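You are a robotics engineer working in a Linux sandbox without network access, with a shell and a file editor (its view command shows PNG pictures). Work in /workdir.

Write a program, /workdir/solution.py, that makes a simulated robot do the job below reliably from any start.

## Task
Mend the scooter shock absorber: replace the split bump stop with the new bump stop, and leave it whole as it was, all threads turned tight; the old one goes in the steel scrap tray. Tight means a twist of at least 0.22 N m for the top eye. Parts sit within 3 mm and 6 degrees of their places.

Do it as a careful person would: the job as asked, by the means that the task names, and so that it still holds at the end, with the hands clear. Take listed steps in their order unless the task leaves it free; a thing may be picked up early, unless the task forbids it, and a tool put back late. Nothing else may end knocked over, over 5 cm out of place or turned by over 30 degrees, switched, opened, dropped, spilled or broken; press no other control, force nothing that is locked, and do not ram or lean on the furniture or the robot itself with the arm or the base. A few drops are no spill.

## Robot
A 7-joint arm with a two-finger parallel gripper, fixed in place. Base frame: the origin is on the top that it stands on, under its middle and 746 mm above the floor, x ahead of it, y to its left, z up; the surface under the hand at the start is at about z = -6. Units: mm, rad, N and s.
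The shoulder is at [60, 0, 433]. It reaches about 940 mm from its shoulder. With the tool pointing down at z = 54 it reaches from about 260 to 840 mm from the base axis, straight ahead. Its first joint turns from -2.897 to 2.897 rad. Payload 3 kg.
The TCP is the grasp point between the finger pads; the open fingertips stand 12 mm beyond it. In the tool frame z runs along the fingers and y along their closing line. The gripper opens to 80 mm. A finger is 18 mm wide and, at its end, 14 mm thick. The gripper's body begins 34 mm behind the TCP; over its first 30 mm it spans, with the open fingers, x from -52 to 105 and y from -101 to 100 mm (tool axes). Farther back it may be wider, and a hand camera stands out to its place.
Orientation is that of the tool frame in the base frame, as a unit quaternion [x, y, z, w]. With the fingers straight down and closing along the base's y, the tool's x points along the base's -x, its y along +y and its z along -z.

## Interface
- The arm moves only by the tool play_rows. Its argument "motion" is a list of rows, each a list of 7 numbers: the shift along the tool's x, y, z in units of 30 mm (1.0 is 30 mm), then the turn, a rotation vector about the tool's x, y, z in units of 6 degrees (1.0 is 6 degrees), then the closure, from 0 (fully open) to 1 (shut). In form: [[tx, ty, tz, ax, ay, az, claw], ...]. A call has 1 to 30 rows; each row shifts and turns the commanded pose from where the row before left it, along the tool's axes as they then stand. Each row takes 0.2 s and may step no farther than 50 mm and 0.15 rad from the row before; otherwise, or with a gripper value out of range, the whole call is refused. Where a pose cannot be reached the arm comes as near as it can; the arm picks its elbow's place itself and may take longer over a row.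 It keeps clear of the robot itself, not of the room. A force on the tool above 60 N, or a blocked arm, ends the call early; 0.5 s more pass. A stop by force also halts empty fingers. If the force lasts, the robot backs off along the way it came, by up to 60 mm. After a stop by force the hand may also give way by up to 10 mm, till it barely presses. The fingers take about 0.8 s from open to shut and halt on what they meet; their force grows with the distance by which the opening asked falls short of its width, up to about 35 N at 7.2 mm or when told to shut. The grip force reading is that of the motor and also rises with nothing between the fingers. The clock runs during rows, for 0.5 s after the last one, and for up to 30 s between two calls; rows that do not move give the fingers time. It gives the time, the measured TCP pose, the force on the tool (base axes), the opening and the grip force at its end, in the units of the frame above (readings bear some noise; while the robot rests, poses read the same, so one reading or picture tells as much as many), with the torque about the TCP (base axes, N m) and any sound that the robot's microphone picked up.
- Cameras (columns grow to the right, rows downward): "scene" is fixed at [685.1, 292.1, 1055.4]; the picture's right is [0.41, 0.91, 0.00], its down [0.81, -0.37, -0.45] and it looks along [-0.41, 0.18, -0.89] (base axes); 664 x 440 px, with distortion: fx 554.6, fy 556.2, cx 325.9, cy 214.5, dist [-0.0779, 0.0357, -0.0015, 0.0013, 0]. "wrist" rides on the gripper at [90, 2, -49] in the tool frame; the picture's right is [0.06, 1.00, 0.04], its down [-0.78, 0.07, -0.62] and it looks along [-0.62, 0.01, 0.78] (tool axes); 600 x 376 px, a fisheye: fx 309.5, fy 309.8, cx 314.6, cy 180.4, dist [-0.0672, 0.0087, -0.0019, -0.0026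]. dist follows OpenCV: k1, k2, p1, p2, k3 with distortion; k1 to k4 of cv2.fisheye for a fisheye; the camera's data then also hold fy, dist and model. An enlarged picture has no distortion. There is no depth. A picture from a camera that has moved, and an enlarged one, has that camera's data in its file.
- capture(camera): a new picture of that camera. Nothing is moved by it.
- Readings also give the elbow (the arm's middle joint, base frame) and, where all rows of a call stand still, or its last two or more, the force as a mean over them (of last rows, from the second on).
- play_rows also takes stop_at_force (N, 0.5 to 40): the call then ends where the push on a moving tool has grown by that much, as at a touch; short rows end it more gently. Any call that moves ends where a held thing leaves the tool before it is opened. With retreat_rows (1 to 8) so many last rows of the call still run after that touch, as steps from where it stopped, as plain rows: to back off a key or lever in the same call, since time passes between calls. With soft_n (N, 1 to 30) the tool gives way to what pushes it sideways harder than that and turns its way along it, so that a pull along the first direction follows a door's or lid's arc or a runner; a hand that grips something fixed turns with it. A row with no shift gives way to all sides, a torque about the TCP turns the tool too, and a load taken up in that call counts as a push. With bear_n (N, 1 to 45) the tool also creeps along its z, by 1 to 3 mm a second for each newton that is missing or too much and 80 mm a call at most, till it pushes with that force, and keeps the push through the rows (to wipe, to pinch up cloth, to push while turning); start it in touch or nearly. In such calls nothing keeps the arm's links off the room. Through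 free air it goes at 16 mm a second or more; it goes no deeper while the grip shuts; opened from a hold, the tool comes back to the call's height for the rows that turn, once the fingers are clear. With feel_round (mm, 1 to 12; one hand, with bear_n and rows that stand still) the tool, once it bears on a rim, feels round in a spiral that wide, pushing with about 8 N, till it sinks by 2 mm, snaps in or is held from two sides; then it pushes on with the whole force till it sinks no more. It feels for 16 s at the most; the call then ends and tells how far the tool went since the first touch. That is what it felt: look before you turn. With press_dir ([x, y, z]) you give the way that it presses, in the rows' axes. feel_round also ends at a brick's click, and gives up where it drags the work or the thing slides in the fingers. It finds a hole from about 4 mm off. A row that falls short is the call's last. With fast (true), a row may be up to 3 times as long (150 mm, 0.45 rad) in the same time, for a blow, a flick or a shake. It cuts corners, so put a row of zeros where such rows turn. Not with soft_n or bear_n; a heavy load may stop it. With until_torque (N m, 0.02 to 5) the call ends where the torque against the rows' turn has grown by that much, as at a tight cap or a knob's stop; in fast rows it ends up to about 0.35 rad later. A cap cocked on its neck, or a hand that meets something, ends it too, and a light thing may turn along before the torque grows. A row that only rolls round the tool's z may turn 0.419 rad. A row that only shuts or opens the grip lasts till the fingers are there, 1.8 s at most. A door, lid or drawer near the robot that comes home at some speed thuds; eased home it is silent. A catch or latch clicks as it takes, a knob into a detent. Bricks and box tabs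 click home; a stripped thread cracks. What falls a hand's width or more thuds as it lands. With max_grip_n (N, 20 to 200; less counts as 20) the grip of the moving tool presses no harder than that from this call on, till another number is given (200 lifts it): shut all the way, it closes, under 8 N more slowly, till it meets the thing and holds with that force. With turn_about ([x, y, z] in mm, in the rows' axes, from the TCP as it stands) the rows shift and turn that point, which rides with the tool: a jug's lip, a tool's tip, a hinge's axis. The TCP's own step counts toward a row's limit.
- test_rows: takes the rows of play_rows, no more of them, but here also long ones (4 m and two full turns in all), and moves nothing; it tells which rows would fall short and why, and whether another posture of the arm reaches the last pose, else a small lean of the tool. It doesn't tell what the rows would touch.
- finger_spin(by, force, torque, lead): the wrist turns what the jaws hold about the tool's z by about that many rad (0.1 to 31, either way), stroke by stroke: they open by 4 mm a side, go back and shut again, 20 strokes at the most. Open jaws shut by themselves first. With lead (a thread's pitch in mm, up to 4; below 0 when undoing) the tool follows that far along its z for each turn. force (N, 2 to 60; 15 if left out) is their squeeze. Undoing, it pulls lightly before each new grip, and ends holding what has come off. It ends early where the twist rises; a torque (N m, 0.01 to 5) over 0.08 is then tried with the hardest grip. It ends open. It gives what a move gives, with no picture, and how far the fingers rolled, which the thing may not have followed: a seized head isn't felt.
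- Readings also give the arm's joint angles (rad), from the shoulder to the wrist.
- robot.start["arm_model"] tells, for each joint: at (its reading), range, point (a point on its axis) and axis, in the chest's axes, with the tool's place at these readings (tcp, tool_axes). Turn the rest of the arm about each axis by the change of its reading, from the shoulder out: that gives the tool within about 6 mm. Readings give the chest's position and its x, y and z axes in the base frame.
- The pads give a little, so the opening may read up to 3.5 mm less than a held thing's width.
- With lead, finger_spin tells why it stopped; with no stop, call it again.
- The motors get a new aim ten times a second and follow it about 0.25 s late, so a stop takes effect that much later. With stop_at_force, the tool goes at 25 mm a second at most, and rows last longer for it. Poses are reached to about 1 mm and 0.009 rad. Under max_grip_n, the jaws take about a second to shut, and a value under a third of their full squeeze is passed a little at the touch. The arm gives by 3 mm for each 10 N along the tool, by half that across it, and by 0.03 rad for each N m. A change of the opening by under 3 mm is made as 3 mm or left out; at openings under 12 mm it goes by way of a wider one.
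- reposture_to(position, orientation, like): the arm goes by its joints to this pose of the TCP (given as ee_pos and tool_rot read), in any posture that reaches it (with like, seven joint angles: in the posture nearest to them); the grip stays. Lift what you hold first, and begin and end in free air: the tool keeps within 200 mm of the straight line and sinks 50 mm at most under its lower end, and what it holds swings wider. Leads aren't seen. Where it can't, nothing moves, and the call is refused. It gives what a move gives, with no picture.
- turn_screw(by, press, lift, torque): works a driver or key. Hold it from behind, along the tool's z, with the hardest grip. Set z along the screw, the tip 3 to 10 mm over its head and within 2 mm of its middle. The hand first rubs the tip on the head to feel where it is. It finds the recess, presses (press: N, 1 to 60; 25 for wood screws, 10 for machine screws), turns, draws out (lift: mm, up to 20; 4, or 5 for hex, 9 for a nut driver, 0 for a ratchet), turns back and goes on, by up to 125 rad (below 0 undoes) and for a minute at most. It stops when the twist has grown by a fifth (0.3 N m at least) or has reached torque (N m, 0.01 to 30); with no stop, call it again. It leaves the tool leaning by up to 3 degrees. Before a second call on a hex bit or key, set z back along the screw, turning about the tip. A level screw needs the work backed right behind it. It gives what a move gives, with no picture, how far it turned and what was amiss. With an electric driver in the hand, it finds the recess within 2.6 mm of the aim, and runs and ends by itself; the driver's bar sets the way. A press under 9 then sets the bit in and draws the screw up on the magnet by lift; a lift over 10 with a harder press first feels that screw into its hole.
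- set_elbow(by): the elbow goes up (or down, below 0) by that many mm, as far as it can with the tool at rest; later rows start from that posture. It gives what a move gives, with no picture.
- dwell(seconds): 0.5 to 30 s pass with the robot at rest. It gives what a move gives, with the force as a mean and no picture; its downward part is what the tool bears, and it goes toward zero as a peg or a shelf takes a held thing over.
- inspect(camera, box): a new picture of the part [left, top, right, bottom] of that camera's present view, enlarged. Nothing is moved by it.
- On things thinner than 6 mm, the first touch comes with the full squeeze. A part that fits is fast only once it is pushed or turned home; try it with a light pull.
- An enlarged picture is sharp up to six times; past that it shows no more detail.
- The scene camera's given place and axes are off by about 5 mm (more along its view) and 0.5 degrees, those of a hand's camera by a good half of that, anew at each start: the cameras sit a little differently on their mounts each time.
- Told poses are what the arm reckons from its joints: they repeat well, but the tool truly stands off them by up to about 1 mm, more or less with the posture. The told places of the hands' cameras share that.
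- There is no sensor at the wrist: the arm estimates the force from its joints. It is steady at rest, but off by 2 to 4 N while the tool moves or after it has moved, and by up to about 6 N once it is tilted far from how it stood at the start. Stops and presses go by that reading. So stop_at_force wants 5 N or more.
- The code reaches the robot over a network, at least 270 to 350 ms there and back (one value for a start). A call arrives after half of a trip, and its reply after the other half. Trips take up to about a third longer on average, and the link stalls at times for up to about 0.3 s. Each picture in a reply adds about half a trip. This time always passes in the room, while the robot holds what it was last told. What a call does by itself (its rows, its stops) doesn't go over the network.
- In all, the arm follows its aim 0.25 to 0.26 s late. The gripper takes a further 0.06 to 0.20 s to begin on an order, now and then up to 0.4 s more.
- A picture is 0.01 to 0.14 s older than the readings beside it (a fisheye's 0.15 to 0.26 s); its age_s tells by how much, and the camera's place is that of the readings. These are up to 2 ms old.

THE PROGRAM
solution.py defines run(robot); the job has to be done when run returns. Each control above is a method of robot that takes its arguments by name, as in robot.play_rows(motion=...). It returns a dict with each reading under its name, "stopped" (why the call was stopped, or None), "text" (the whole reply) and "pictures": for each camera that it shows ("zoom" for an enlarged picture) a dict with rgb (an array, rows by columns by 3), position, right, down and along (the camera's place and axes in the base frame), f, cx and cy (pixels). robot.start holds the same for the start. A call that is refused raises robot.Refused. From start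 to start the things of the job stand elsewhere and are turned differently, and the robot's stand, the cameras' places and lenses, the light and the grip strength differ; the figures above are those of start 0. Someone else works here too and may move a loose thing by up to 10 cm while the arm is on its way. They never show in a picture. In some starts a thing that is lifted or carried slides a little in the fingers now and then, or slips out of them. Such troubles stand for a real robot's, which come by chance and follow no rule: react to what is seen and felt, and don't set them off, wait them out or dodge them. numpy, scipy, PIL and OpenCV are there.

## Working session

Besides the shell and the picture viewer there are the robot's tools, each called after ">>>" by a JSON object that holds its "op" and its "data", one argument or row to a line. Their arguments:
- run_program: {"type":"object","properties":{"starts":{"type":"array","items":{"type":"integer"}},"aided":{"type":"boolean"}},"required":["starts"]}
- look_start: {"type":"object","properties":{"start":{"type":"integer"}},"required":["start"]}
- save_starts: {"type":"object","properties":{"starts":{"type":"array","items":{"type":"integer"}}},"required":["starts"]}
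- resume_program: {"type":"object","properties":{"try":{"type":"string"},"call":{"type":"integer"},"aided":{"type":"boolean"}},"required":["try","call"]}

Start 0 reads:
time: 0.0
ee_pos: [422.7, 132.2, 420.0]
tool_rot: [0.0, 1.0, 0.0, 0.0]
contact_force: [-0.1, 0.0, 0.0]
ft_torque: [0.01, 0.0, 0.0]
width: 79.9
grip_force: 0.1
joint angles: [0.473, -0.49, -0.117, 2.588, -0.065, 1.04, 0.401]
elbow: [-4.3, -43.1, 750.0]
chest position: [0.1, -0.2, 433.0]
chest axes: [[1.0, 0.0002, 0.0], [-0.0002, 1.0, 0.0], [0.0, 0.0, 1.0]]
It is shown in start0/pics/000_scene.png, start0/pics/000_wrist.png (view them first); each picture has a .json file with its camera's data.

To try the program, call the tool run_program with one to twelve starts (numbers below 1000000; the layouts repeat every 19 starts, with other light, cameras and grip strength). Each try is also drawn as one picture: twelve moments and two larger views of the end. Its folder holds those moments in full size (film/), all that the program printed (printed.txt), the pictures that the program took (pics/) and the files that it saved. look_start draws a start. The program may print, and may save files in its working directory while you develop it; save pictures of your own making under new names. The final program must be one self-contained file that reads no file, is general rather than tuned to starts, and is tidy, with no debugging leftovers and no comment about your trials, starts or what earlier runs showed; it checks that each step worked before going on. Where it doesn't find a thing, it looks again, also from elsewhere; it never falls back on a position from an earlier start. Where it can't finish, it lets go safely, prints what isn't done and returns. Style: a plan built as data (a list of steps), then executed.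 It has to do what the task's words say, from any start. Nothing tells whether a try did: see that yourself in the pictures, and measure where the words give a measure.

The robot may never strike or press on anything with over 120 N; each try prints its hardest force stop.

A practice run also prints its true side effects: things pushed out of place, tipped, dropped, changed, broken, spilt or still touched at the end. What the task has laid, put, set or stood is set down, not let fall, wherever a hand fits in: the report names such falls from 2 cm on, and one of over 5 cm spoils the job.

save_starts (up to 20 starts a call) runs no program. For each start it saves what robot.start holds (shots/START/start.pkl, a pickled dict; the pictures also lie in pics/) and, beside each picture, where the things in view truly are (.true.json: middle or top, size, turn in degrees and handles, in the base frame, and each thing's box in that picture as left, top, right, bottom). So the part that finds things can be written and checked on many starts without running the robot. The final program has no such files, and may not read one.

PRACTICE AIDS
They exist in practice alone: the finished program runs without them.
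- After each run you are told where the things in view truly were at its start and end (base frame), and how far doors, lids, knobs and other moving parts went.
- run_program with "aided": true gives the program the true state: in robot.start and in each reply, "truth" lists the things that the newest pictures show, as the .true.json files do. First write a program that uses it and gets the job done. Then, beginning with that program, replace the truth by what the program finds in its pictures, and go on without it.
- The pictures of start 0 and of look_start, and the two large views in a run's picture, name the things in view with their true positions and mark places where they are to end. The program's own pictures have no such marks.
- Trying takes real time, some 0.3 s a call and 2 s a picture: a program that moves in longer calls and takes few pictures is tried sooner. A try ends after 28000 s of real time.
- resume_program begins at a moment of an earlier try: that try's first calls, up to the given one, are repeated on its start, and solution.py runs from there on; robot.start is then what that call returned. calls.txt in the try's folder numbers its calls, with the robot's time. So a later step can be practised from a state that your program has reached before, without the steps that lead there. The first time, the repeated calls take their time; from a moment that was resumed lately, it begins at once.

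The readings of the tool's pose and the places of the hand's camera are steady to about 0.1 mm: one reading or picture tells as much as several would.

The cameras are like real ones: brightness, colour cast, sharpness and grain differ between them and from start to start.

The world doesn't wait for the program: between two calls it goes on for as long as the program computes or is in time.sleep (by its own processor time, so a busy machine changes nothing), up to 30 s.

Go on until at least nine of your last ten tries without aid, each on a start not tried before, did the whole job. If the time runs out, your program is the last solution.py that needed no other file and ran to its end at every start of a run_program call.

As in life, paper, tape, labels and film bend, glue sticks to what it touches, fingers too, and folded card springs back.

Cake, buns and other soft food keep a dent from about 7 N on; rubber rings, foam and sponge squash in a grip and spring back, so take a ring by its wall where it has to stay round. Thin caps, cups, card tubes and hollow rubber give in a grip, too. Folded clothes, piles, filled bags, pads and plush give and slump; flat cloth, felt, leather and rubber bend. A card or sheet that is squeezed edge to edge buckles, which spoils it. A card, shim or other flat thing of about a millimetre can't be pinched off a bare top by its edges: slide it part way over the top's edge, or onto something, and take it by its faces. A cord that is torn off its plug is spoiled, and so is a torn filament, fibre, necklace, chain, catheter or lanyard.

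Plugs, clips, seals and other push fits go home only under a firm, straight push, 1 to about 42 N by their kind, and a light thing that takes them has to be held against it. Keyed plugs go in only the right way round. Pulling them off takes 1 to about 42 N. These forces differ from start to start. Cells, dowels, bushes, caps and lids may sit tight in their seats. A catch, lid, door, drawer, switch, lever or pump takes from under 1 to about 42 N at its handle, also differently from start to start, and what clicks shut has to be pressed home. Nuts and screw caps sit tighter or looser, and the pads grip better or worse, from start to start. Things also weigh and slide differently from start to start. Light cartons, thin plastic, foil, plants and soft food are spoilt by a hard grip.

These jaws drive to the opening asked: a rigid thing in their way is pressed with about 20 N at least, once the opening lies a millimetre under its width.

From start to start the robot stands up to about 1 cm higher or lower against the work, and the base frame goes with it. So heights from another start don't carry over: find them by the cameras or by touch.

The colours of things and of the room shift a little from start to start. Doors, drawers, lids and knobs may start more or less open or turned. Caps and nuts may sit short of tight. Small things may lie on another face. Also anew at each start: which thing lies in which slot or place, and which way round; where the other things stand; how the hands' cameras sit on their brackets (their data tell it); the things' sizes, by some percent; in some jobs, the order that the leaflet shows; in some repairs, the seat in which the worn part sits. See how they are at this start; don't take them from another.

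```bash
cd /workdir && ls -laR . | head -50 && cat start0/pics/*.json
```

```text
.:
total 16
drwxr-xr-x  4 agent agent 4096 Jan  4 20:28 .
drwxr-xr-x 22 root  root  4096 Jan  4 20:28 ..
drwxr-xr-x  2 agent agent 4096 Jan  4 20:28 pics
drwxr-xr-x  3 agent agent 4096 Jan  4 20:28 start0

./pics:
total 8
drwxr-xr-x 2 agent agent 4096 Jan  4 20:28 .
drwxr-xr-x 4 agent agent 4096 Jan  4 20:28 ..

./start0:
total 12
drwxr-xr-x 3 agent agent 4096 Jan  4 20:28 .
drwxr-xr-x 4 agent agent 4096 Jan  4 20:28 ..
drwxr-xr-x 2 agent agent 4096 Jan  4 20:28 pics

./start0/pics:
total 712
drwxr-xr-x 2 agent agent   4096 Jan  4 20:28 .
drwxr-xr-x 3 agent agent   4096 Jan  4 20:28 ..
-rw-r--r-- 1 agent agent    273 Jan  1  1970 000_scene.json
-rw-r--r-- 1 agent agent 417909 Jan  1  1970 000_scene.png
-rw-r--r-- 1 agent agent    274 Jan  1  1970 000_wrist.json
-rw-r--r-- 1 agent agent 287985 Jan  1  1970 000_wrist.png
{"position": [685.1, 292.1, 1055.4], "right": [0.4124, 0.911, 0.0], "down": [0.8145, -0.3687, -0.4479], "along": [-0.4081, 0.1847, -0.8941], "f": 554.6, "cx": 325.9, "cy": 214.5, "fy": 556.2, "dist": [-0.0779, 0.0357, -0.0015, 0.0013, 0], "model": "radial", "age_s": 0.033}{"position": [331.9, 135.7, 470.8], "right": [-0.0622, 0.9974, -0.0362], "down": [0.7802, 0.0712, 0.6214], "along": [0.6224, 0.0103, -0.7826], "f": 309.5, "cx": 314.6, "cy": 180.4, "fy": 309.8, "dist": [-0.0672, 0.0087, -0.0019, -0.0026], "model": "fisheye", "age_s": 0.218}
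```

View /workdir/start0/pics/000_scene.png

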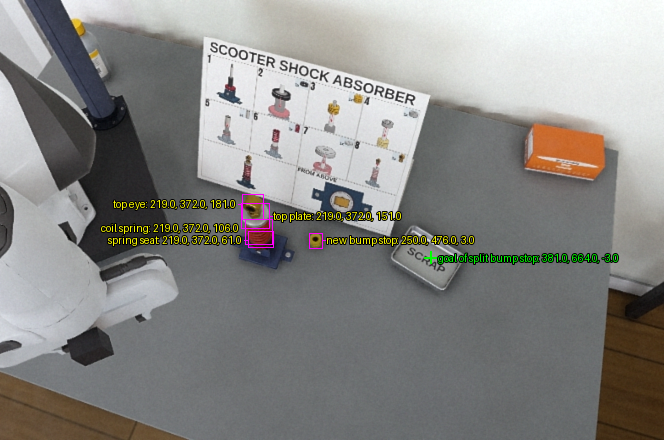

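View /workdir/start0/pics/000_wrist.png

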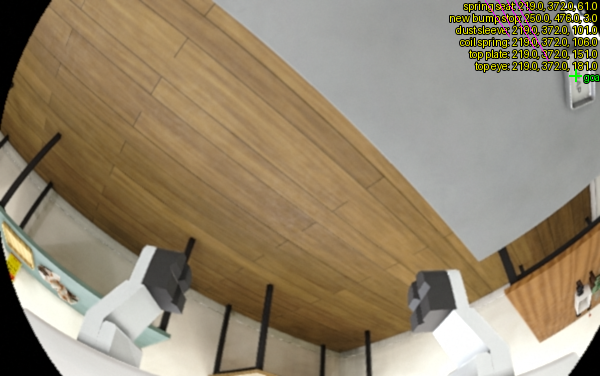

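>>> {"op": "save_starts", "data": {
  "starts": [0,1,2,3,4,5,6,7,8,9,10,11,12,13,14,15,16,17,18]
}}

```text
shots/0: start.pkl, pics/000_scene.true.json, pics/000_wrist.true.json
shots/1: start.pkl, pics/000_scene.true.json, pics/000_wrist.true.json
shots/2: start.pkl, pics/000_scene.true.json, pics/000_wrist.true.json
shots/3: start.pkl, pics/000_scene.true.json, pics/000_wrist.true.json
shots/4: start.pkl, pics/000_scene.true.json, pics/000_wrist.true.json
shots/5: start.pkl, pics/000_scene.true.json, pics/000_wrist.true.json
shots/6: start.pkl, pics/000_scene.true.json, pics/000_wrist.true.json
shots/7: start.pkl, pics/000_scene.true.json, pics/000_wrist.true.json
shots/8: start.pkl, pics/000_scene.true.json, pics/000_wrist.true.json
shots/9: start.pkl, pics/000_scene.true.json, pics/000_wrist.true.json
shots/10: start.pkl, pics/000_scene.true.json, pics/000_wrist.true.json
shots/11: start.pkl, pics/000_scene.true.json, pics/000_wrist.true.json
shots/12: start.pkl, pics/000_scene.true.json, pics/000_wrist.true.json
shots/13: start.pkl, pics/000_scene.true.json, pics/000_wrist.true.json
shots/14: start.pkl, pics/000_scene.true.json, pics/000_wrist.true.json
shots/15: start.pkl, pics/000_scene.true.json, pics/000_wrist.true.json
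shots/16: start.pkl, pics/000_scene.true.json, pics/000_wrist.true.json
shots/17: start.pkl, pics/000_scene.true.json, pics/000_wrist.true.json
shots/18: start.pkl, pics/000_scene.true.json, pics/000_wrist.true.json
```

```bash
cd /workdir && ls -R . | head -60; nproc; free -g; python3 -c "import cv2, numpy, scipy; print(cv2.__version__, numpy.__version__, scipy.__version__)"; python3 --version
```

```text
.:
pics
shots
start0

./pics:

./shots:
0
1
10
11
12
13
14
15
16
17
18
2
3
4
5
6
7
8
9

./shots/0:
pics
start.pkl

./shots/0/pics:
000_scene.json
000_scene.png
000_scene.true.json
000_wrist.json
000_wrist.png
000_wrist.true.json

./shots/1:
pics
start.pkl

./shots/1/pics:
000_scene.json
000_scene.png
000_scene.true.json
000_wrist.json
000_wrist.png
000_wrist.true.json

./shots/10:
pics
start.pkl

./shots/10/pics:
000_scene.json
000_scene.png
000_scene.true.json
2
               total        used        free      shared  buff/cache   available
Mem:               3           0           3           0           0           3
Swap:              0           0           0
4.12.0 2.3.5 1.16.1
Python 3.13.15
```

```bash
cd /workdir && cat shots/0/pics/000_scene.true.json; echo; cat shots/0/pics/000_wrist.true.json; echo; python3 -c "
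import pickle
d=pickle.load(open('shots/0/start.pkl','rb'))
for k,v in d.items():
    if k=='pictures':
        for c,p in v.items():
            print(c,{a:(b if a!='rgb' else b.shape) for a,b in p.items()})
    else: print(k,repr(v))
"
```

```text
{"time_s": 0.0, "things": [{"name": "spring seat", "centre": [219.0, 372.0, 61.0], "size": [47.0, 44.0, 10.0], "yaw": 49.0, "tilt": 0, "foot_top_z": [56.0, 66.0], "box": [248, 231, 273, 247]}, {"name": "new bump stop", "centre": [250.0, 476.0, 3.0], "size": [25.0, 24.0, 19.0], "yaw": 123.0, "tilt": 0, "foot_top_z": [-6.0, 12.0], "box": [309, 233, 322, 248]}, {"name": "dust sleeve", "centre": [219.0, 372.0, 101.0], "size": [33.0, 33.0, 71.0], "yaw": 49.0, "tilt": 0, "foot_top_z": [66.0, 137.0]}, {"name": "coil spring", "centre": [219.0, 372.0, 106.0], "size": [46.0, 46.0, 79.0], "yaw": 49.0, "tilt": 0, "foot_top_z": [66.0, 145.0], "box": [245, 219, 272, 244]}, {"name": "top plate", "centre": [219.0, 372.0, 151.0], "size": [50.0, 47.0, 12.0], "yaw": 49.0, "tilt": 0, "foot_top_z": [145.0, 157.0], "box": [241, 203, 269, 228]}, {"name": "top eye", "centre": [219.0, 372.0, 181.0], "size": [31.0, 25.0, 48.0], "yaw": 49.0, "tilt": 0, "foot_top_z": [157.0, 205.0], "box": [242, 194, 263, 219]}, {"name": "scrap", "top": [381.0, 664.0, -3.0], "size": [121.0, 87.0], "yaw": 31.0}]}
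{"time_s": 0.0, "things": [{"name": "spring seat", "centre": [219.0, 372.0, 61.0], "size": [47.0, 44.0, 10.0], "yaw": 49.0, "tilt": 0, "foot_top_z": [56.0, 66.0], "box": [476, -77, 517, -34]}, {"name": "new bump stop", "centre": [250.0, 476.0, 3.0], "size": [25.0, 24.0, 19.0], "yaw": 123.0, "tilt": 0, "foot_top_z": [-6.0, 12.0], "box": [519, -28, 544, -3]}, {"name": "dust sleeve", "centre": [219.0, 372.0, 101.0], "size": [33.0, 33.0, 71.0], "yaw": 49.0, "tilt": 0, "foot_top_z": [66.0, 137.0], "box": [483, -79, 535, -32]}, {"name": "coil spring", "centre": [219.0, 372.0, 106.0], "size": [46.0, 46.0, 79.0], "yaw": 49.0, "tilt": 0, "foot_top_z": [66.0, 145.0], "box": [471, -90, 548, -20]}, {"name": "top plate", "centre": [219.0, 372.0, 151.0], "size": [50.0, 47.0, 12.0], "yaw": 49.0, "tilt": 0, "foot_top_z": [145.0, 157.0], "box": [498, -88, 571, -15]}, {"name": "top eye", "centre": [219.0, 372.0, 181.0], "size": [31.0, 25.0, 48.0], "yaw": 49.0, "tilt": 0, "foot_top_z": [157.0, 205.0], "box": [508, -90, 588, -12]}, {"name": "scrap", "top": [381.0, 664.0, -3.0], "size": [121.0, 87.0], "yaw": 31.0}]}
stopped None
text 'time: 0.0\nee_pos: [422.7, 132.2, 420.0]\ntool_rot: [0.0, 1.0, 0.0, 0.0]\ncontact_force: [-0.1, 0.0, 0.0]\nft_torque: [0.01, 0.0, 0.0]\nwidth: 79.9\ngrip_force: 0.1\njoint angles: [0.473, -0.49, -0.117, 2.588, -0.065, 1.04, 0.401]\nelbow: [-4.3, -43.1, 750.0]\nchest position: [0.1, -0.2, 433.0]\nchest axes: [[1.0, 0.0002, 0.0], [-0.0002, 1.0, 0.0], [0.0, 0.0, 1.0]]'
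time 0.0
ee_pos [422.7, 132.2, 420.0]
tool_rot [0.0, 1.0, 0.0, 0.0]
contact_force [-0.1, 0.0, 0.0]
ft_torque [0.01, 0.0, 0.0]
width 79.9
grip_force 0.1
joint angles [0.473, -0.49, -0.117, 2.588, -0.065, 1.04, 0.401]
elbow [-4.3, -43.1, 750.0]
chest position [0.1, -0.2, 433.0]
chest axes [[1.0, 0.0002, 0.0], [-0.0002, 1.0, 0.0], [0.0, 0.0, 1.0]]
scene {'position': array([ 685.1,  292.1, 1055.4]), 'right': array([0.4124, 0.911 , 0.    ]), 'down': array([ 0.8145, -0.3687, -0.4479]), 'along': array([-0.4081,  0.1847, -0.8941]), 'f': 554.6, 'cx': 325.9, 'cy': 214.5, 'fy': 556.2, 'dist': array([-0.0779,  0.0357, -0.0015,  0.0013,  0.    ]), 'model': 'radial', 'age_s': 0.033, 'rgb': (440, 664, 3)}
wrist {'position': array([331.9, 135.7, 470.8]), 'right': array([-0.0622,  0.9974, -0.0362]), 'down': array([0.7802, 0.0712, 0.6214]), 'along': array([ 0.6224,  0.0103, -0.7826]), 'f': 309.5, 'cx': 314.6, 'cy': 180.4, 'fy': 309.8, 'dist': array([-0.0672,  0.0087, -0.0019, -0.0026]), 'model': 'fisheye', 'age_s': 0.218, 'rgb': (376, 600, 3)}
arm_model {'at': [0.47368, -0.48974, -0.11729, 2.58902, -0.06388, 1.04057, 0.40195], 'range': [[-2.86234, 2.86234], [-1.72788, 1.72788], [-2.86234, 2.86234], [0.10472, 3.03687], [-2.86234, 2.86234], [-0.57596, 3.12414], [-3.64774, 2.07694]], 'point': [[60.0, 0.0, 0.0], [60.0, 0.0, 0.0], [-72.3, -67.8, 278.9], [-3.5, -43.4, 317.4], [341.6, 97.8, 194.2], [341.6, 97.8, 194.2], [422.6, 132.2, 87.1]], 'axis': [[0.0, 0.0, 1.0], [-0.4561, 0.8899, 0.0], [-0.4186, -0.2146, 0.8825], [-0.3611, 0.9309, 0.055], [0.7937, 0.3378, -0.506], [-0.3917, 0.9201, -0.0001], [-0.0002, -0.0002, -1.0]], 'slides': [False, False, False, False, False, False, False], 'tcp': [422.6, 132.2, -12.9], 'tool_axes': [[-1.0, -0.0004, 0.0002], [-0.0004, 1.0, -0.0002], [-0.0002, -0.0002,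 -1.0]]}
```

```bash
cd /workdir && mkdir -p dev && python3 -c "
import pickle, numpy as np
from PIL import Image
ims=[pickle.load(open(f'shots/{i}/start.pkl','rb'))['pictures']['scene']['rgb'] for i in range(19)]
print([i.shape for i in ims])
for k in range(0,19,6):
    W=Image.new('RGB',(664*3,440*2))
    for j,im in enumerate(ims[k:k+6]):
        W.paste(Image.fromarray(im),((j%3)*664,(j//3)*440))
    W.save(f'dev/sheet{k//6}.png')
"
```

```text
[(440, 664, 3), (440, 664, 3), (440, 664, 3), (440, 664, 3), (440, 664, 3), (440, 664, 3), (440, 664, 3), (440, 664, 3), (440, 664, 3), (440, 664, 3), (440, 664, 3), (440, 664, 3), (440, 664, 3), (440, 664, 3), (440, 664, 3), (440, 664, 3), (440, 664, 3), (440, 664, 3), (440, 664, 3)]
```

View /workdir/dev/sheet0.png

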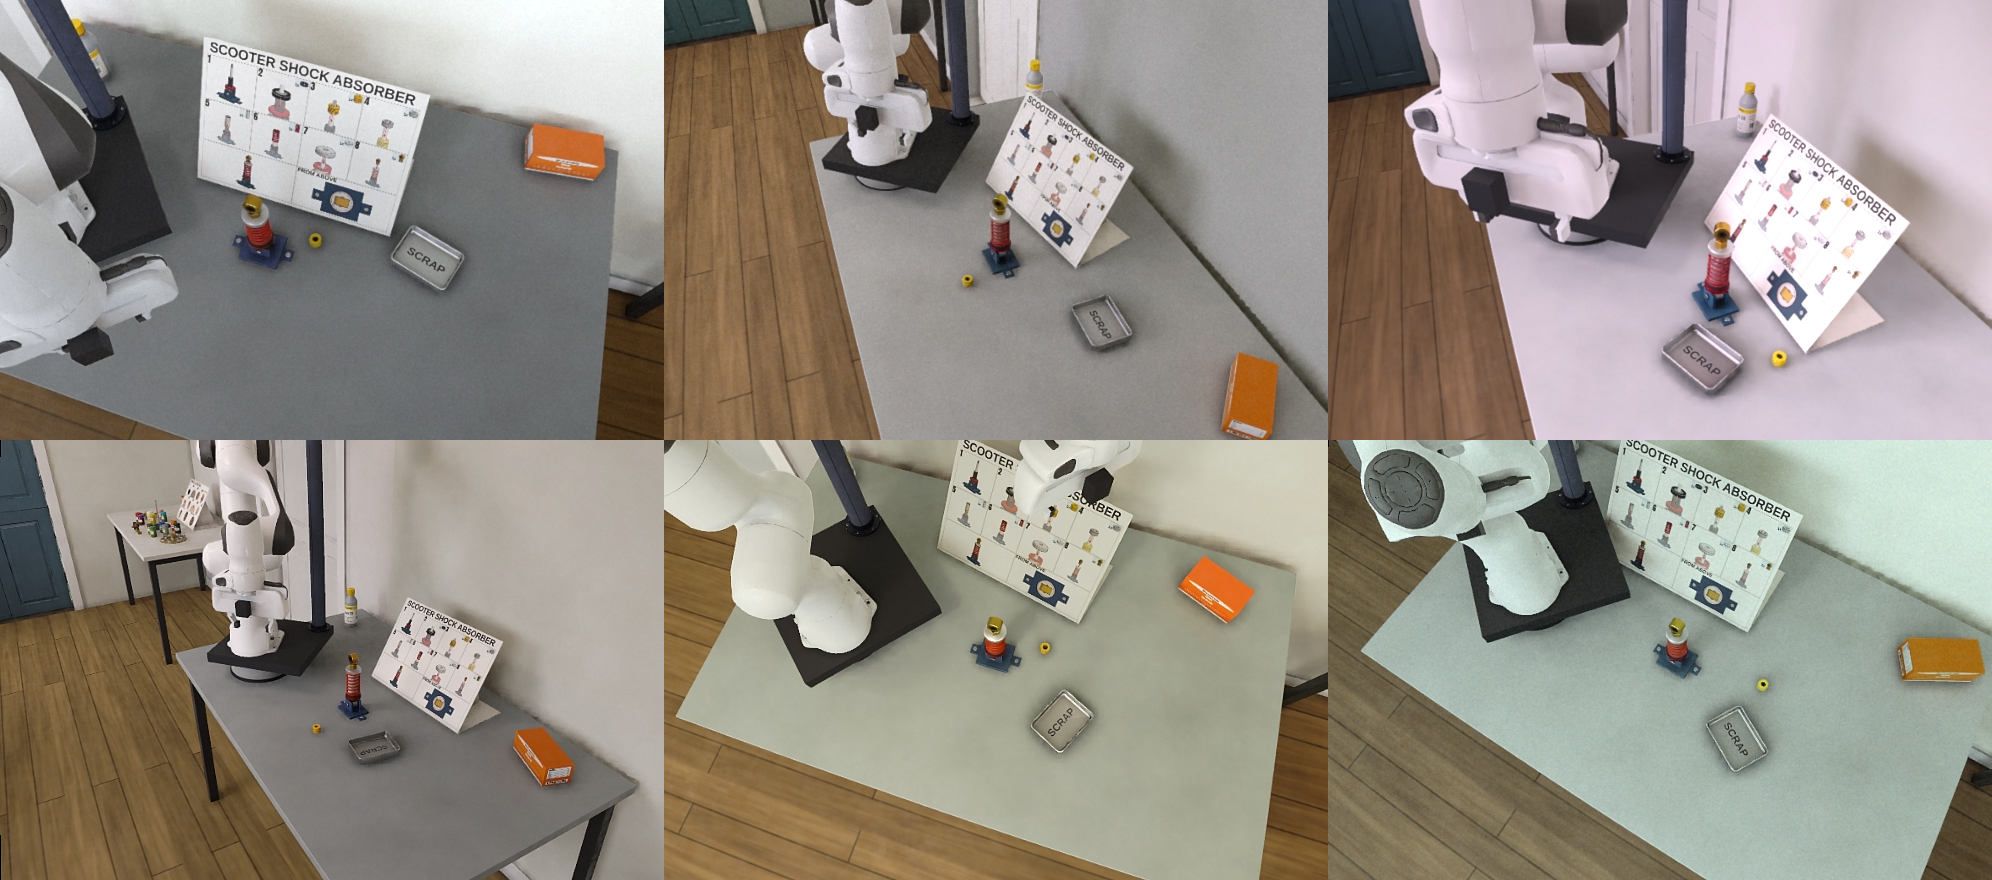

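```bash
cd /workdir && python3 -c "
import pickle, json, numpy as np
for i in range(19):
    d=pickle.load(open(f'shots/{i}/start.pkl','rb'))
    T={}
    for c in ('wrist','scene'):
        for t in json.load(open(f'shots/{i}/pics/000_{c}.true.json'))['things']: T[t['name']]=t
    print(i,d['ee_pos'],d['tool_rot'],d['pictures']['scene']['position'])
    s=''
    for n,t in T.items():
        if n in('top eye','new bump stop','scrap'): s+=f\" {n}:{[int(x) for x in t.get('centre',t.get('top'))]} {[int(x) for x in t['size']]} y{t['yaw']:.0f} t{t.get('tilt')}\"
    print('  ',s)
    print('  ',' '.join(f\"{n.split()[-1]}{[int(x) for x in t['size'][:2]]}z{[int(x) for x in t['foot_top_z']]}\" for n,t in T.items() if n!='scrap'))
"
```

```text
0 [422.7, 132.2, 420.0] [0.0, 1.0, 0.0, 0.0] [ 685.1  292.1 1055.4]
    new bump stop:[250, 476, 3] [25, 24, 19] y123 t0 top eye:[219, 372, 181] [31, 25, 48] y49 t0 scrap:[381, 664, -3] [121, 87] y31 tNone
   seat[47, 44]z[56, 66] stop[25, 24]z[-6, 12] sleeve[33, 33]z[66, 137] spring[46, 46]z[66, 145] plate[50, 47]z[145, 157] eye[31, 25]z[157, 205]
1 [407.1, 249.6, 443.1] [0.0, 1.0, 0.0, -0.001] [1185.1  747.7 1072.2]
    new bump stop:[359, 384, 8] [25, 24, 19] y151 t0 top eye:[259, 435, 188] [31, 25, 48] y79 t0 scrap:[382, 715, 2] [117, 94] y38 tNone
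   seat[47, 45]z[61, 72] stop[25, 24]z[-1, 17] sleeve[33, 33]z[72, 142] spring[46, 46]z[72, 151] plate[50, 48]z[151, 163] eye[31, 25]z[164, 212]
2 [504.9, 212.7, 407.1] [0.0, 1.0, 0.001, 0.0] [847.6 492.7 734.4]
    new bump stop:[276, 514, 1] [24, 22, 17] y111 t0 top eye:[175, 371, 169] [29, 23, 45] y-79 t0 scrap:[320, 384, -3] [115, 87] y63 tNone
   seat[44, 41]z[51, 61] stop[24, 22]z[-7, 10] sleeve[31, 31]z[61, 127] spring[43, 43]z[61, 134] plate[47, 44]z[134, 145] eye[29, 23]z[146, 191]
3 [442.0, 216.9, 385.5] [0.0, 1.0, 0.0, 0.0] [1592.3  836.4  986.5]
    new bump stop:[317, 335, -1] [25, 24, 18] y29 t0 top eye:[175, 408, 173] [30, 24, 47] y48 t0 scrap:[358, 527, -6] [123, 93] y-50 tNone
   seat[46, 43]z[51, 61] stop[25, 24]z[-10, 9] sleeve[32, 32]z[61, 130] spring[45, 45]z[61, 138] plate[49, 46]z[138, 150] eye[30, 24]z[150, 197]
4 [275.9, 431.1, 482.2] [-0.002, 1.0, 0.0, 0.0] [ 606.4   83.7 1061.7]
    new bump stop:[335, 391, 1] [25, 24, 18] y-155 t0 top eye:[283, 281, 177] [31, 24, 47] y40 t0 scrap:[508, 321, -4] [118, 91] y104 tNone
   seat[46, 44]z[53, 64] stop[25, 24]z[-8, 10] spring[45, 45]z[64, 142] plate[49, 47]z[142, 153] eye[31, 24]z[153, 201] leaflet[430, 197]z[-8, 264]
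5 [151.2, 2.5, 497.4] [0.009, 0.941, 0.001, -0.337] [ 697.7  141.5 1046.3]
    new bump stop:[434, 443, -1] [24, 23, 18] y-39 t0 top eye:[303, 276, 169] [30, 24, 46] y39 t0 scrap:[532, 336, -6] [122, 88] y9 tNone
   seat[45, 42]z[50, 59] stop[24, 23]z[-10, 8] spring[44, 44]z[59, 135] plate[48, 45]z[135, 146] eye[30, 24]z[146, 192]
6 [260.7, 495.2, 413.5] [-0.001, 1.0, 0.0, 0.001] [615.3 626.3 993.1]
    new bump stop:[294, 442, 3] [25, 24, 18] y-140 t0 top eye:[277, 506, 177] [30, 24, 47] y41 t0 scrap:[418, 668, -2] [116, 88] y-105 tNone
   seat[46, 43]z[55, 65] stop[25, 24]z[-6, 12] spring[45, 45]z[65, 142] plate[49, 46]z[142, 154] eye[30, 24]z[154, 201]
7 [236.2, 389.7, 398.4] [0.0, 1.0, 0.0, 0.0] [ 551.2  279.9 1024.9]
    new bump stop:[445, 502, 4] [23, 22, 17] y-142 t0 top eye:[196, 340, 167] [28, 22, 44] y27 t0 scrap:[294, 271, -1] [115, 93] y54 tNone
   seat[43, 40]z[52, 61] stop[23, 22]z[-5, 12] spring[42, 42]z[61, 133] plate[45, 43]z[133, 144] eye[28, 22]z[145, 189] leaflet[404, 185]z[-5, 250] tray[121, 99]z[-5, 19]
8 [373.0, 395.3, 386.0] [0.0, 1.0, 0.0, 0.0] [1052.3  713.8  621.4]
    new bump stop:[426, 481, 6] [23, 21, 17] y-125 t0 top eye:[262, 387, 165] [28, 22, 43] y50 t0 scrap:[493, 593, 1] [118, 90] y-64 tNone
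   seat[42, 40]z[53, 62] stop[23, 21]z[-2, 14] sleeve[30, 30]z[62, 125] spring[41, 41]z[62, 133] plate[44, 42]z[133, 143] eye[28, 22]z[143, 186] leaflet[411, 188]z[-2, 257] tray[124, 96]z[-2, 21]
9 [-26.7, 456.6, 457.6] [-0.001, 1.0, -0.001, 0.0] [ 545.5  404.4 1021.9]
    new bump stop:[100, 572, 4] [25, 23, 18] y-43 t0 top eye:[105, 429, 177] [30, 24, 47] y50 t0 scrap:[328, 579, -1] [116, 87] y-154 tNone
   seat[45, 43]z[56, 66] stop[25, 23]z[-5, 13] spring[44, 44]z[66, 142] plate[48, 46]z[142, 154] eye[30, 24]z[154, 200] leaflet[454, 208]z[-5, 282]
10 [19.4, 541.4, 387.0] [0.0, 1.0, 0.001, 0.001] [867.4 426.6 682.6]
    new bump stop:[99, 514, 3] [24, 22, 17] y-153 t0 top eye:[146, 421, 169] [29, 23, 45] y51 t0 scrap:[228, 568, -2] [121, 91] y-173 tNone
   seat[44, 41]z[52, 62] stop[24, 22]z[-6, 12] sleeve[31, 31]z[62, 128] spring[43, 43]z[62, 136] plate[47, 44]z[136, 147] eye[29, 23]z[147, 192] leaflet[429, 197]z[-6, 265] tray[127, 97]z[-6, 18]
11 [-23.1, 518.5, 377.9] [0.0, 1.0, 0.0, 0.0] [ 551.7  209.4 1034.1]
    new bump stop:[455, 569, 1] [23, 22, 17] y-102 t0 top eye:[308, 398, 163] [28, 23, 44] y42 t0 scrap:[522, 509, -4] [115, 87] y-45 tNone
   seat[43, 41]z[49, 59] stop[23, 22]z[-8, 9] sleeve[30, 30]z[59, 123] spring[42, 42]z[59, 131] plate[45, 43]z[131, 141] eye[28, 23]z[141, 185] leaflet[430, 197]z[-8, 264]
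12 [485.5, 4.2, 399.6] [-0.001, 1.0, 0.0, 0.001] [ 660.8  114.  1006.8]
    new bump stop:[434, 483, 1] [23, 22, 17] y-74 t0 top eye:[299, 352, 165] [29, 23, 44] y41 t0 scrap:[473, 409, -4] [118, 91] y41 tNone
   seat[43, 41]z[49, 59] stop[23, 22]z[-8, 9] sleeve[31, 31]z[59, 124] spring[42, 42]z[59, 132] plate[46, 44]z[132, 143] eye[29, 23]z[143, 187]
13 [-46.0, 371.8, 449.9] [0.0, 1.0, 0.0, 0.0] [ 617.3  308.7 1036.4]
    new bump stop:[223, 361, 2] [23, 22, 17] y-1 t0 top eye:[320, 455, 165] [28, 22, 44] y170 t0 scrap:[438, 600, -2] [122, 92] y-104 tNone
   seat[42, 40]z[50, 60] stop[23, 22]z[-6, 11] sleeve[30, 30]z[60, 124] spring[41, 41]z[60, 131] plate[45, 43]z[131, 142] eye[28, 22]z[143, 187] cap[31, 31]z[143, 165]
14 [-96.5, 475.9, 387.0] [0.0, 1.0, 0.002, 0.001] [948.6 688.7 654.2]
    new bump stop:[482, 552, 1] [26, 25, 19] y-89 t0 top eye:[240, 497, 185] [32, 25, 50] y49 t0 scrap:[366, 648, -5] [117, 90] y-180 tNone
   seat[48, 46]z[56, 66] stop[26, 25]z[-9, 11] sleeve[34, 34]z[66, 139] spring[47, 47]z[66, 148] plate[51, 49]z[148, 160] eye[32, 25]z[160, 210] cap[32, 32]z[143, 165] bottle[56, 56]z[-9, 161]
15 [310.4, 361.0, 415.6] [0.0, 1.0, 0.0, 0.0] [ 544.5  619.6 1056.1]
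    new bump stop:[161, 577, 6] [26, 24, 19] y-152 t0 top eye:[156, 461, 186] [32, 25, 49] y46 t0 scrap:[384, 424, 0] [115, 87] y-178 tNone
   seat[47, 45]z[59, 70] stop[26, 24]z[-4, 15] spring[46, 46]z[70, 150] plate[50, 48]z[150, 162] eye[32, 25]z[162, 210] tray[121, 93]z[-4, 21]
16 [451.1, -63.8, 475.4] [-0.001, 1.0, 0.0, 0.0] [1002.2 -387.2  730.1]
    new bump stop:[454, 8, 4] [25, 24, 19] y-28 t0 top eye:[394, 87, 183] [31, 25, 48] y25 t0 scrap:[545, -40, -2] [123, 93] y-133 tNone
   seat[47, 44]z[56, 67] stop[25, 24]z[-6, 13] sleeve[33, 33]z[67, 137] spring[46, 46]z[67, 145] plate[50, 47]z[145, 157] eye[31, 25]z[159, 206]
17 [304.9, 292.7, 454.7] [-0.002, 1.0, -0.003, -0.003] [760.1 330.4 996.5]
    new bump stop:[543, 405, 7] [25, 24, 19] y171 t0 top eye:[361, 333, 186] [31, 25, 48] y-108 t0 scrap:[604, 475, 2] [123, 92] y151 tNone
   seat[47, 44]z[60, 71] stop[25, 24]z[-2, 17] spring[46, 46]z[71, 150] plate[50, 47]z[150, 162] eye[31, 25]z[162, 210] leaflet[401, 184]z[-2, 251]
18 [277.5, 348.7, 437.0] [0.0, 1.0, -0.001, -0.001] [1340.7  235.   811.8]
    new bump stop:[521, 495, 6] [26, 24, 19] y-148 t0 top eye:[292, 449, 187] [32, 25, 49] y41 t0 scrap:[391, 613, 0] [116, 92] y-64 tNone
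   seat[48, 45]z[60, 70] stop[26, 24]z[-4, 15] sleeve[34, 34]z[70, 142] spring[46, 46]z[70, 150] plate[51, 48]z[150, 163] eye[32, 25]z[163, 211]
```

View /workdir/dev/sheet1.png

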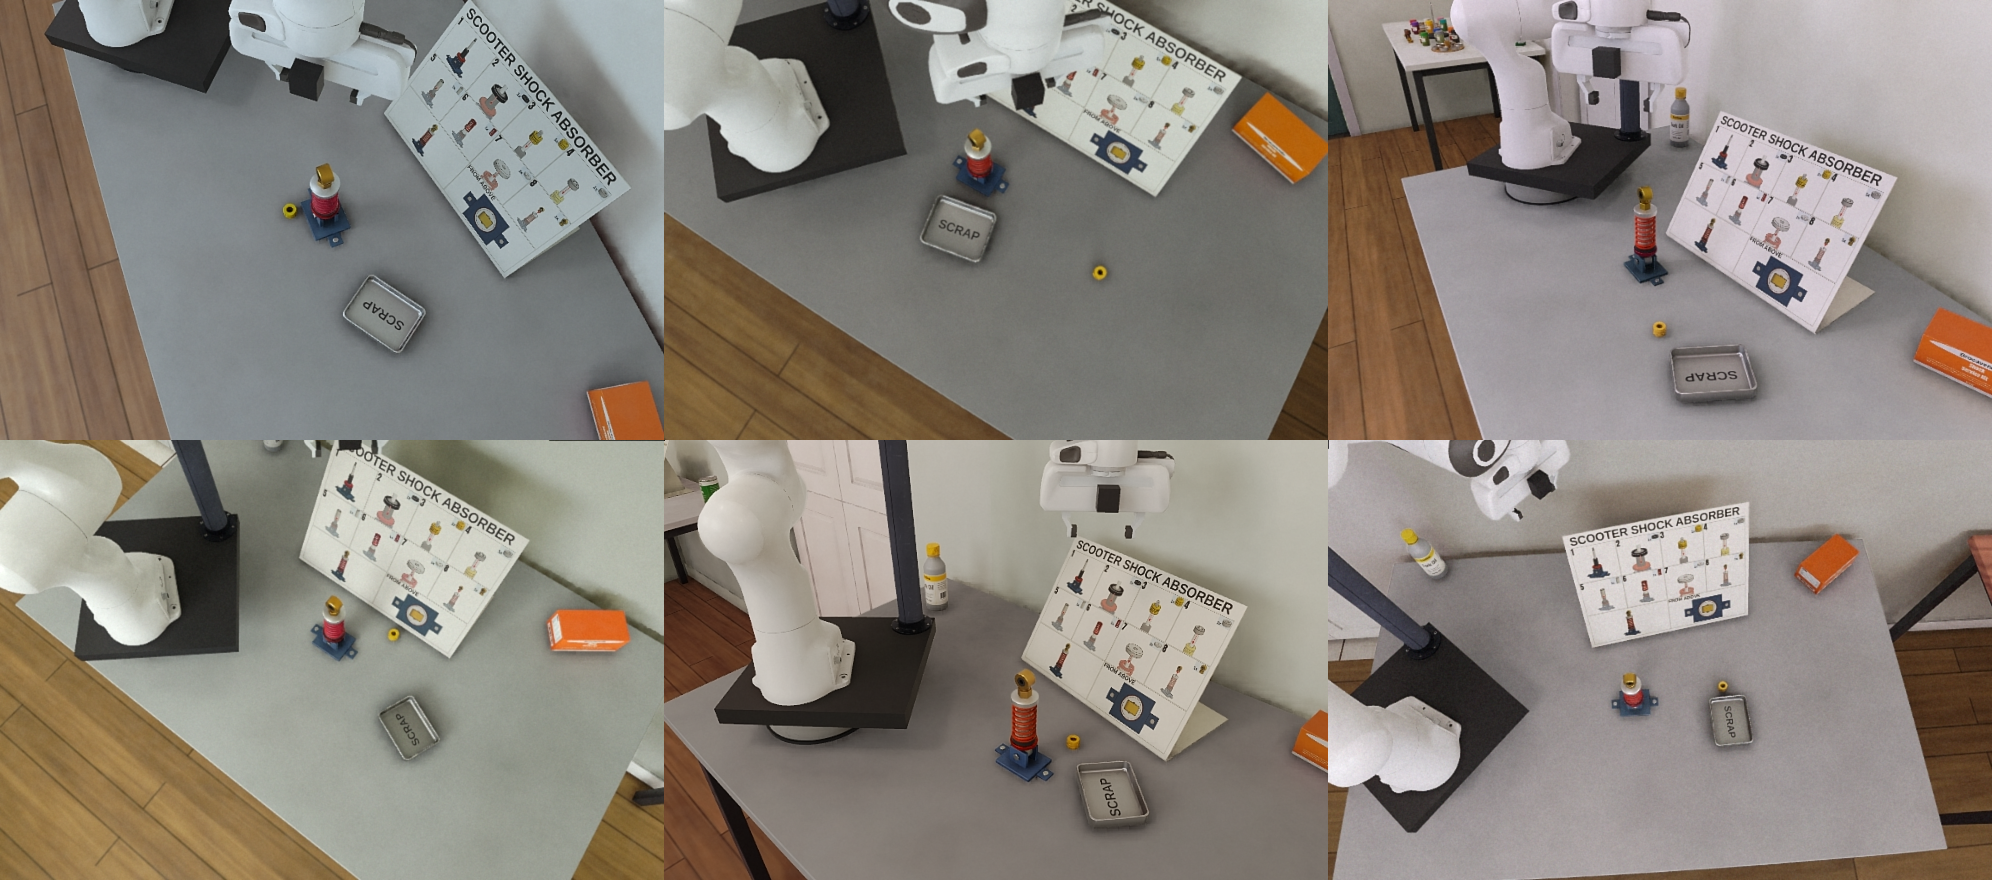

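View /workdir/dev/sheet2.png

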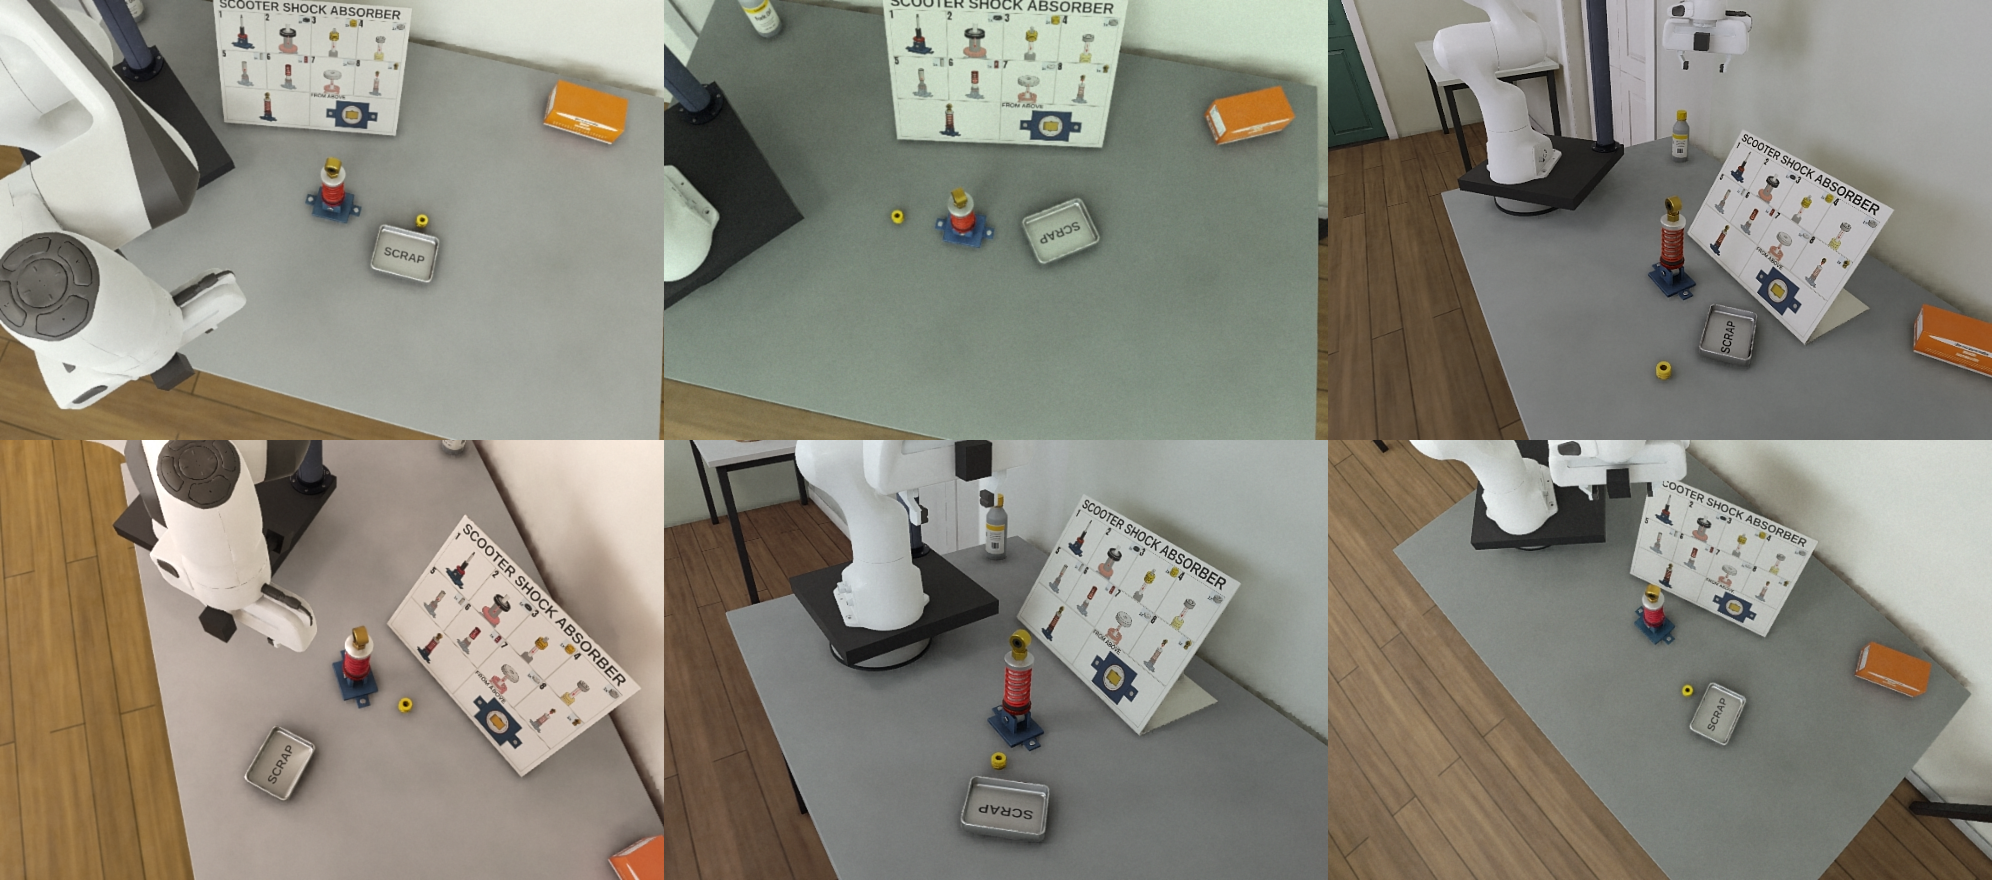

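```bash
cd /workdir && cat > dev/base.py <<'EOF'
import json, pickle
import numpy as np
import cv2
from scipy.spatial.transform import Rotation as Rot

def down_rot(yaw, pitch=0.0):
    """tool z down; tool x (camera side) at azimuth yaw; pitch tips fingers away from tool x"""
    x = np.array([np.cos(yaw), np.sin(yaw), 0.0]); z = np.array([0, 0, -1.0])
    R = np.column_stack([x, np.cross(z, x), z])
    return R @ Rot.from_rotvec([0, -pitch, 0]).as_matrix()

class Arm:
    def __init__(s, robot):
        s.robot = robot; s.r = robot.start; s.n = 0
    @property
    def p(s): return np.array(s.r['ee_pos'], float)
    @property
    def R(s): return Rot.from_quat(s.r['tool_rot']).as_matrix()
    def call(s, name, **kw):
        r = getattr(s.robot, name)(**kw)
        s.n += 1
        if 'ee_pos' in r: s.r = r
        print('---', s.n, name, {k: (v if k != 'motion' else len(v)) for k, v in kw.items()})
        print(r['text'])
        if r.get('pictures'):
            pickle.dump({k: v for k, v in r.items() if k not in ('scene', 'wrist', 'zoom')}, open(f'c{s.n:03d}.pkl', 'wb'))
        return r
    def rows(s, p, R, claw, step=40, turn=0.14, hold=1):
        p0, R0 = s.p, s.R
        rv = Rot.from_matrix(R0.T @ R).as_rotvec()
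        n = int(max(1, np.ceil(np.linalg.norm(p - p0) / step), np.ceil(np.linalg.norm(rv) / turn)))
        out = []
        Rc = R0
        for i in range(n):
            out.append([*(Rc.T @ (p - p0) / n / 30), *(rv / n / np.radians(6)), claw])
            Rc = Rc @ Rot.from_rotvec(rv / n).as_matrix()
        out += [[0] * 6 + [claw]] * hold
        return [[float(v) for v in r] for r in out]
    def go(s, p, R=None, claw=0.0, step=40, hold=1, **kw):
        R = s.R if R is None else R
        rows = s.rows(np.array(p, float), R, claw, step, hold=hold)
        for i in range(0, len(rows), 30):
            r = s.call('play_rows', motion=rows[i:i + 30], **kw)
            if r['stopped']: break
        return r

def project(cam, P):
    P = np.atleast_2d(np.asarray(P, float)) - cam['position']
    x, y, z = P @ cam['right'], P @ cam['down'], P @ cam['along']
    model = cam.get('model')
    if model == 'fisheye':
        k = cam['dist']; r = np.hypot(x, y) + 1e-9; t = np.arctan2(r, z)
        td = t * (1 + k[0] * t**2 + k[1] * t**4 + k[2] * t**6 + k[3] * t**8)
        a, b = x / r * td, y / r * td
    else:
        a, b = x / z, y / z
        if model == 'radial':
            k1, k2, p1, p2, k3 = cam['dist']; r2 = a * a + b * b
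            g = 1 + k1 * r2 + k2 * r2**2 + k3 * r2**3
            a, b = a * g + 2 * p1 * a * b + p2 * (r2 + 2 * a * a), b * g + p1 * (r2 + 2 * b * b) + 2 * p2 * a * b
    return np.column_stack([cam['cx'] + cam['f'] * a, cam['cy'] + cam.get('fy', cam['f']) * b])
EOF
cat dev/base.py > solution.py; cat >> solution.py <<'EOF'

def run(robot):
    a = Arm(robot)
    T = {t['name']: t for t in robot.start['truth']}
    print(robot.start['truth'])
    sc = robot.start['pictures']['scene']
    a.call('inspect', camera='scene', box=[190, 30, 440, 240])
    a.call('inspect', camera='scene', box=[200, 50, 320, 130])
    a.call('inspect', camera='scene', box=[305, 80, 425, 160])
    a.call('inspect', camera='scene', box=[195, 100, 315, 195])
    a.call('inspect', camera='scene', box=[290, 130, 420, 235])
    a.call('inspect', camera='scene', box=[220, 190, 340, 275])
    e = np.array(T['top eye']['centre'])
    yaw = np.pi + np.arctan2(e[1], e[0])
    a.go([e[0], e[1], 400], down_rot(yaw))
    a.call('capture', camera='wrist')
    yaw = np.radians(-60)
    a.go([e[0], e[1], 400], down_rot(yaw))
    a.go([e[0], e[1], 290], down_rot(yaw))
    r = a.call('capture', camera='wrist')
    u = project(r['pictures']['wrist'], e - [0, 0, 40])[0]
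    a.call('inspect', camera='wrist', box=[int(u[0] - 80), max(0, int(u[1] - 70)), int(u[0] + 80), int(u[1] + 70)])
    d = np.array([np.cos(yaw), np.sin(yaw), 0])
    a.go(e + d * 110 + [0, 0, 100], down_rot(yaw, 0.5))
    a.go(e + d * 130 + [0, 0, -60], down_rot(yaw, 0.5))
    r = a.call('capture', camera='wrist')
    for dz in (0, 60, 120):
        u = project(r['pictures']['wrist'], e - [0, 0, dz])[0]
        a.call('inspect', camera='wrist', box=[int(u[0] - 70), max(0, int(u[1] - 60)), int(u[0] + 70), int(u[1] + 60)])
EOF
```

```text
(no output)
```

>>> {"op": "run_program", "data": {
  "starts": [0],
  "aided": true
}}

```text
start 0: the program crashed; ended at 17 s after 16 calls; force stops 0; side effects: none; picture: runs/002_start0/film.png
truly, at the start (base frame, mm): spring seat middle [219.0, 372.0, 61.0], turned 49.0 degrees; new bump stop middle [250.0, 476.0, 3.0], turned 123.0 degrees; dust sleeve middle [219.0, 372.0, 101.0], turned 49.0 degrees; coil spring middle [219.0, 372.0, 106.0], turned 49.0 degrees; top plate middle [219.0, 372.0, 151.0], turned 49.0 degrees; top eye middle [219.0, 372.0, 181.0], turned 49.0 degrees; scrap top [381.0, 664.0, -3.0], turned 31.0 degrees
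truly, at the end (base frame, mm): spring seat middle [219.0, 372.0, 61.0], turned 49.0 degrees; new bump stop middle [250.0, 476.0, 3.0], turned 123.0 degrees; dust sleeve middle [219.0, 372.0, 101.0], turned 49.0 degrees; coil spring middle [219.0, 372.0, 106.0], turned 49.0 degrees; top plate middle [219.0, 372.0, 151.0], turned 49.0 degrees; top eye middle [219.0, 372.0, 181.0], turned 49.0 degrees; scrap top [381.0, 664.0, -3.0], turned 31.0 degrees; leaflet middle [80.0, 530.0, 132.0], turned 47.0 degrees; steel scrap tray middle [381.0, 664.0, 6.0], turned 31.0 degrees
491]
chest position: [0.1, -0.2, 433.0]
chest axes: [[1.0, 0.0, 0.0], [0.0, 1.0, 0.0], [0.0, 0.0, 1.0]]
--- 10 play_rows {'motion': 4}
time: 10.9
ee_pos: [218.6, 372.0, 290.1]
tool_rot: [0.865, -0.501, 0.0, 0.003]
contact_force: [0.2, 0.7, 0.9]
ft_torque: [-0.03, -0.04, 0.51]
width: 79.9
grip_force: 0.0
joint angles: [1.138, -0.182, 0.031, 2.691, 0.012, 0.637, -0.932]
elbow: [68.1, 23.1, 759.1]
joints allow a turn about the tool's z of: [3.142, -2.793]
chest position: [0.1, -0.2, 433.0]
chest axes: [[1.0, 0.0, 0.0], [0.0, 1.0, 0.0], [0.0, 0.0, 1.0]]
--- 11 capture {'camera': 'wrist'}
taken
--- 12 inspect {'camera': 'wrist', 'box': [231, 32, 391, 172]}
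3.29 times; it has an f, cx and cy of its own
--- 13 play_rows {'motion': 5}
time: 13.9
ee_pos: [274.2, 276.7, 281.1]
tool_rot: [0.839, -0.483, -0.218, -0.125]
contact_force: [-0.4, 0.4, 0.2]
ft_torque: [-0.13, -0.06, 0.12]
width: 79.9
grip_force: 0.0
joint angles: [1.293, -0.387, -0.546, 2.922, 0.63, 0.515, -1.874]
elbow: [86.1, -63.8, 751.9]
joints allow a turn about the tool's z of: [4.189, -2.967]
chest position: [0.1, -0.2, 433.0]
chest axes: [[1.0, -0.0001, 0.0], [0.0001, 1.0, 0.0], [0.0, 0.0, 1.0]]
--- 14 play_rows {'motion': 6}
time: 15.9
ee_pos: [285.3, 259.0, 120.5]
tool_rot: [0.84, -0.483, -0.213, -0.124]
contact_force: [-0.5, 0.8, 0.3]
ft_torque: [-0.22, -0.2, 0.29]
width: 79.9
grip_force: 0.0
joint angles: [1.503, 0.386, -0.665, 2.698, 1.67, 0.7, -2.824]
elbow: [123.0, 174.9, 701.9]
joints allow a turn about the tool's z of: [4.887, -0.698]
chest position: [0.1, -0.2, 433.0]
chest axes: [[1.0, 0.0, 0.0], [0.0, 1.0, 0.0], [0.0, 0.0, 1.0]]
--- 15 capture {'camera': 'wrist'}
taken
Traceback (most recent call last):
  File "solution.py", line 90, in run
    a.call('inspect', camera='wrist', box=[int(u[0] - 70), max(0, int(u[1] - 60)), int(u[0] + 70), int(u[1] + 60)])
    ~~~~~~^^^^^^^^^^^^^^^^^^^^^^^^^^^^^^^^^^^^^^^^^^^^^^^^^^^^^^^^^^^^^^^^^^^^^^^^^^^^^^^^^^^^^^^^^^^^^^^^^^^^^^^^^
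  File "solution.py", line 20, in call
    r = getattr(s.robot, name)(**kw)
Refused: 433 is not a number from 0 to 376
```

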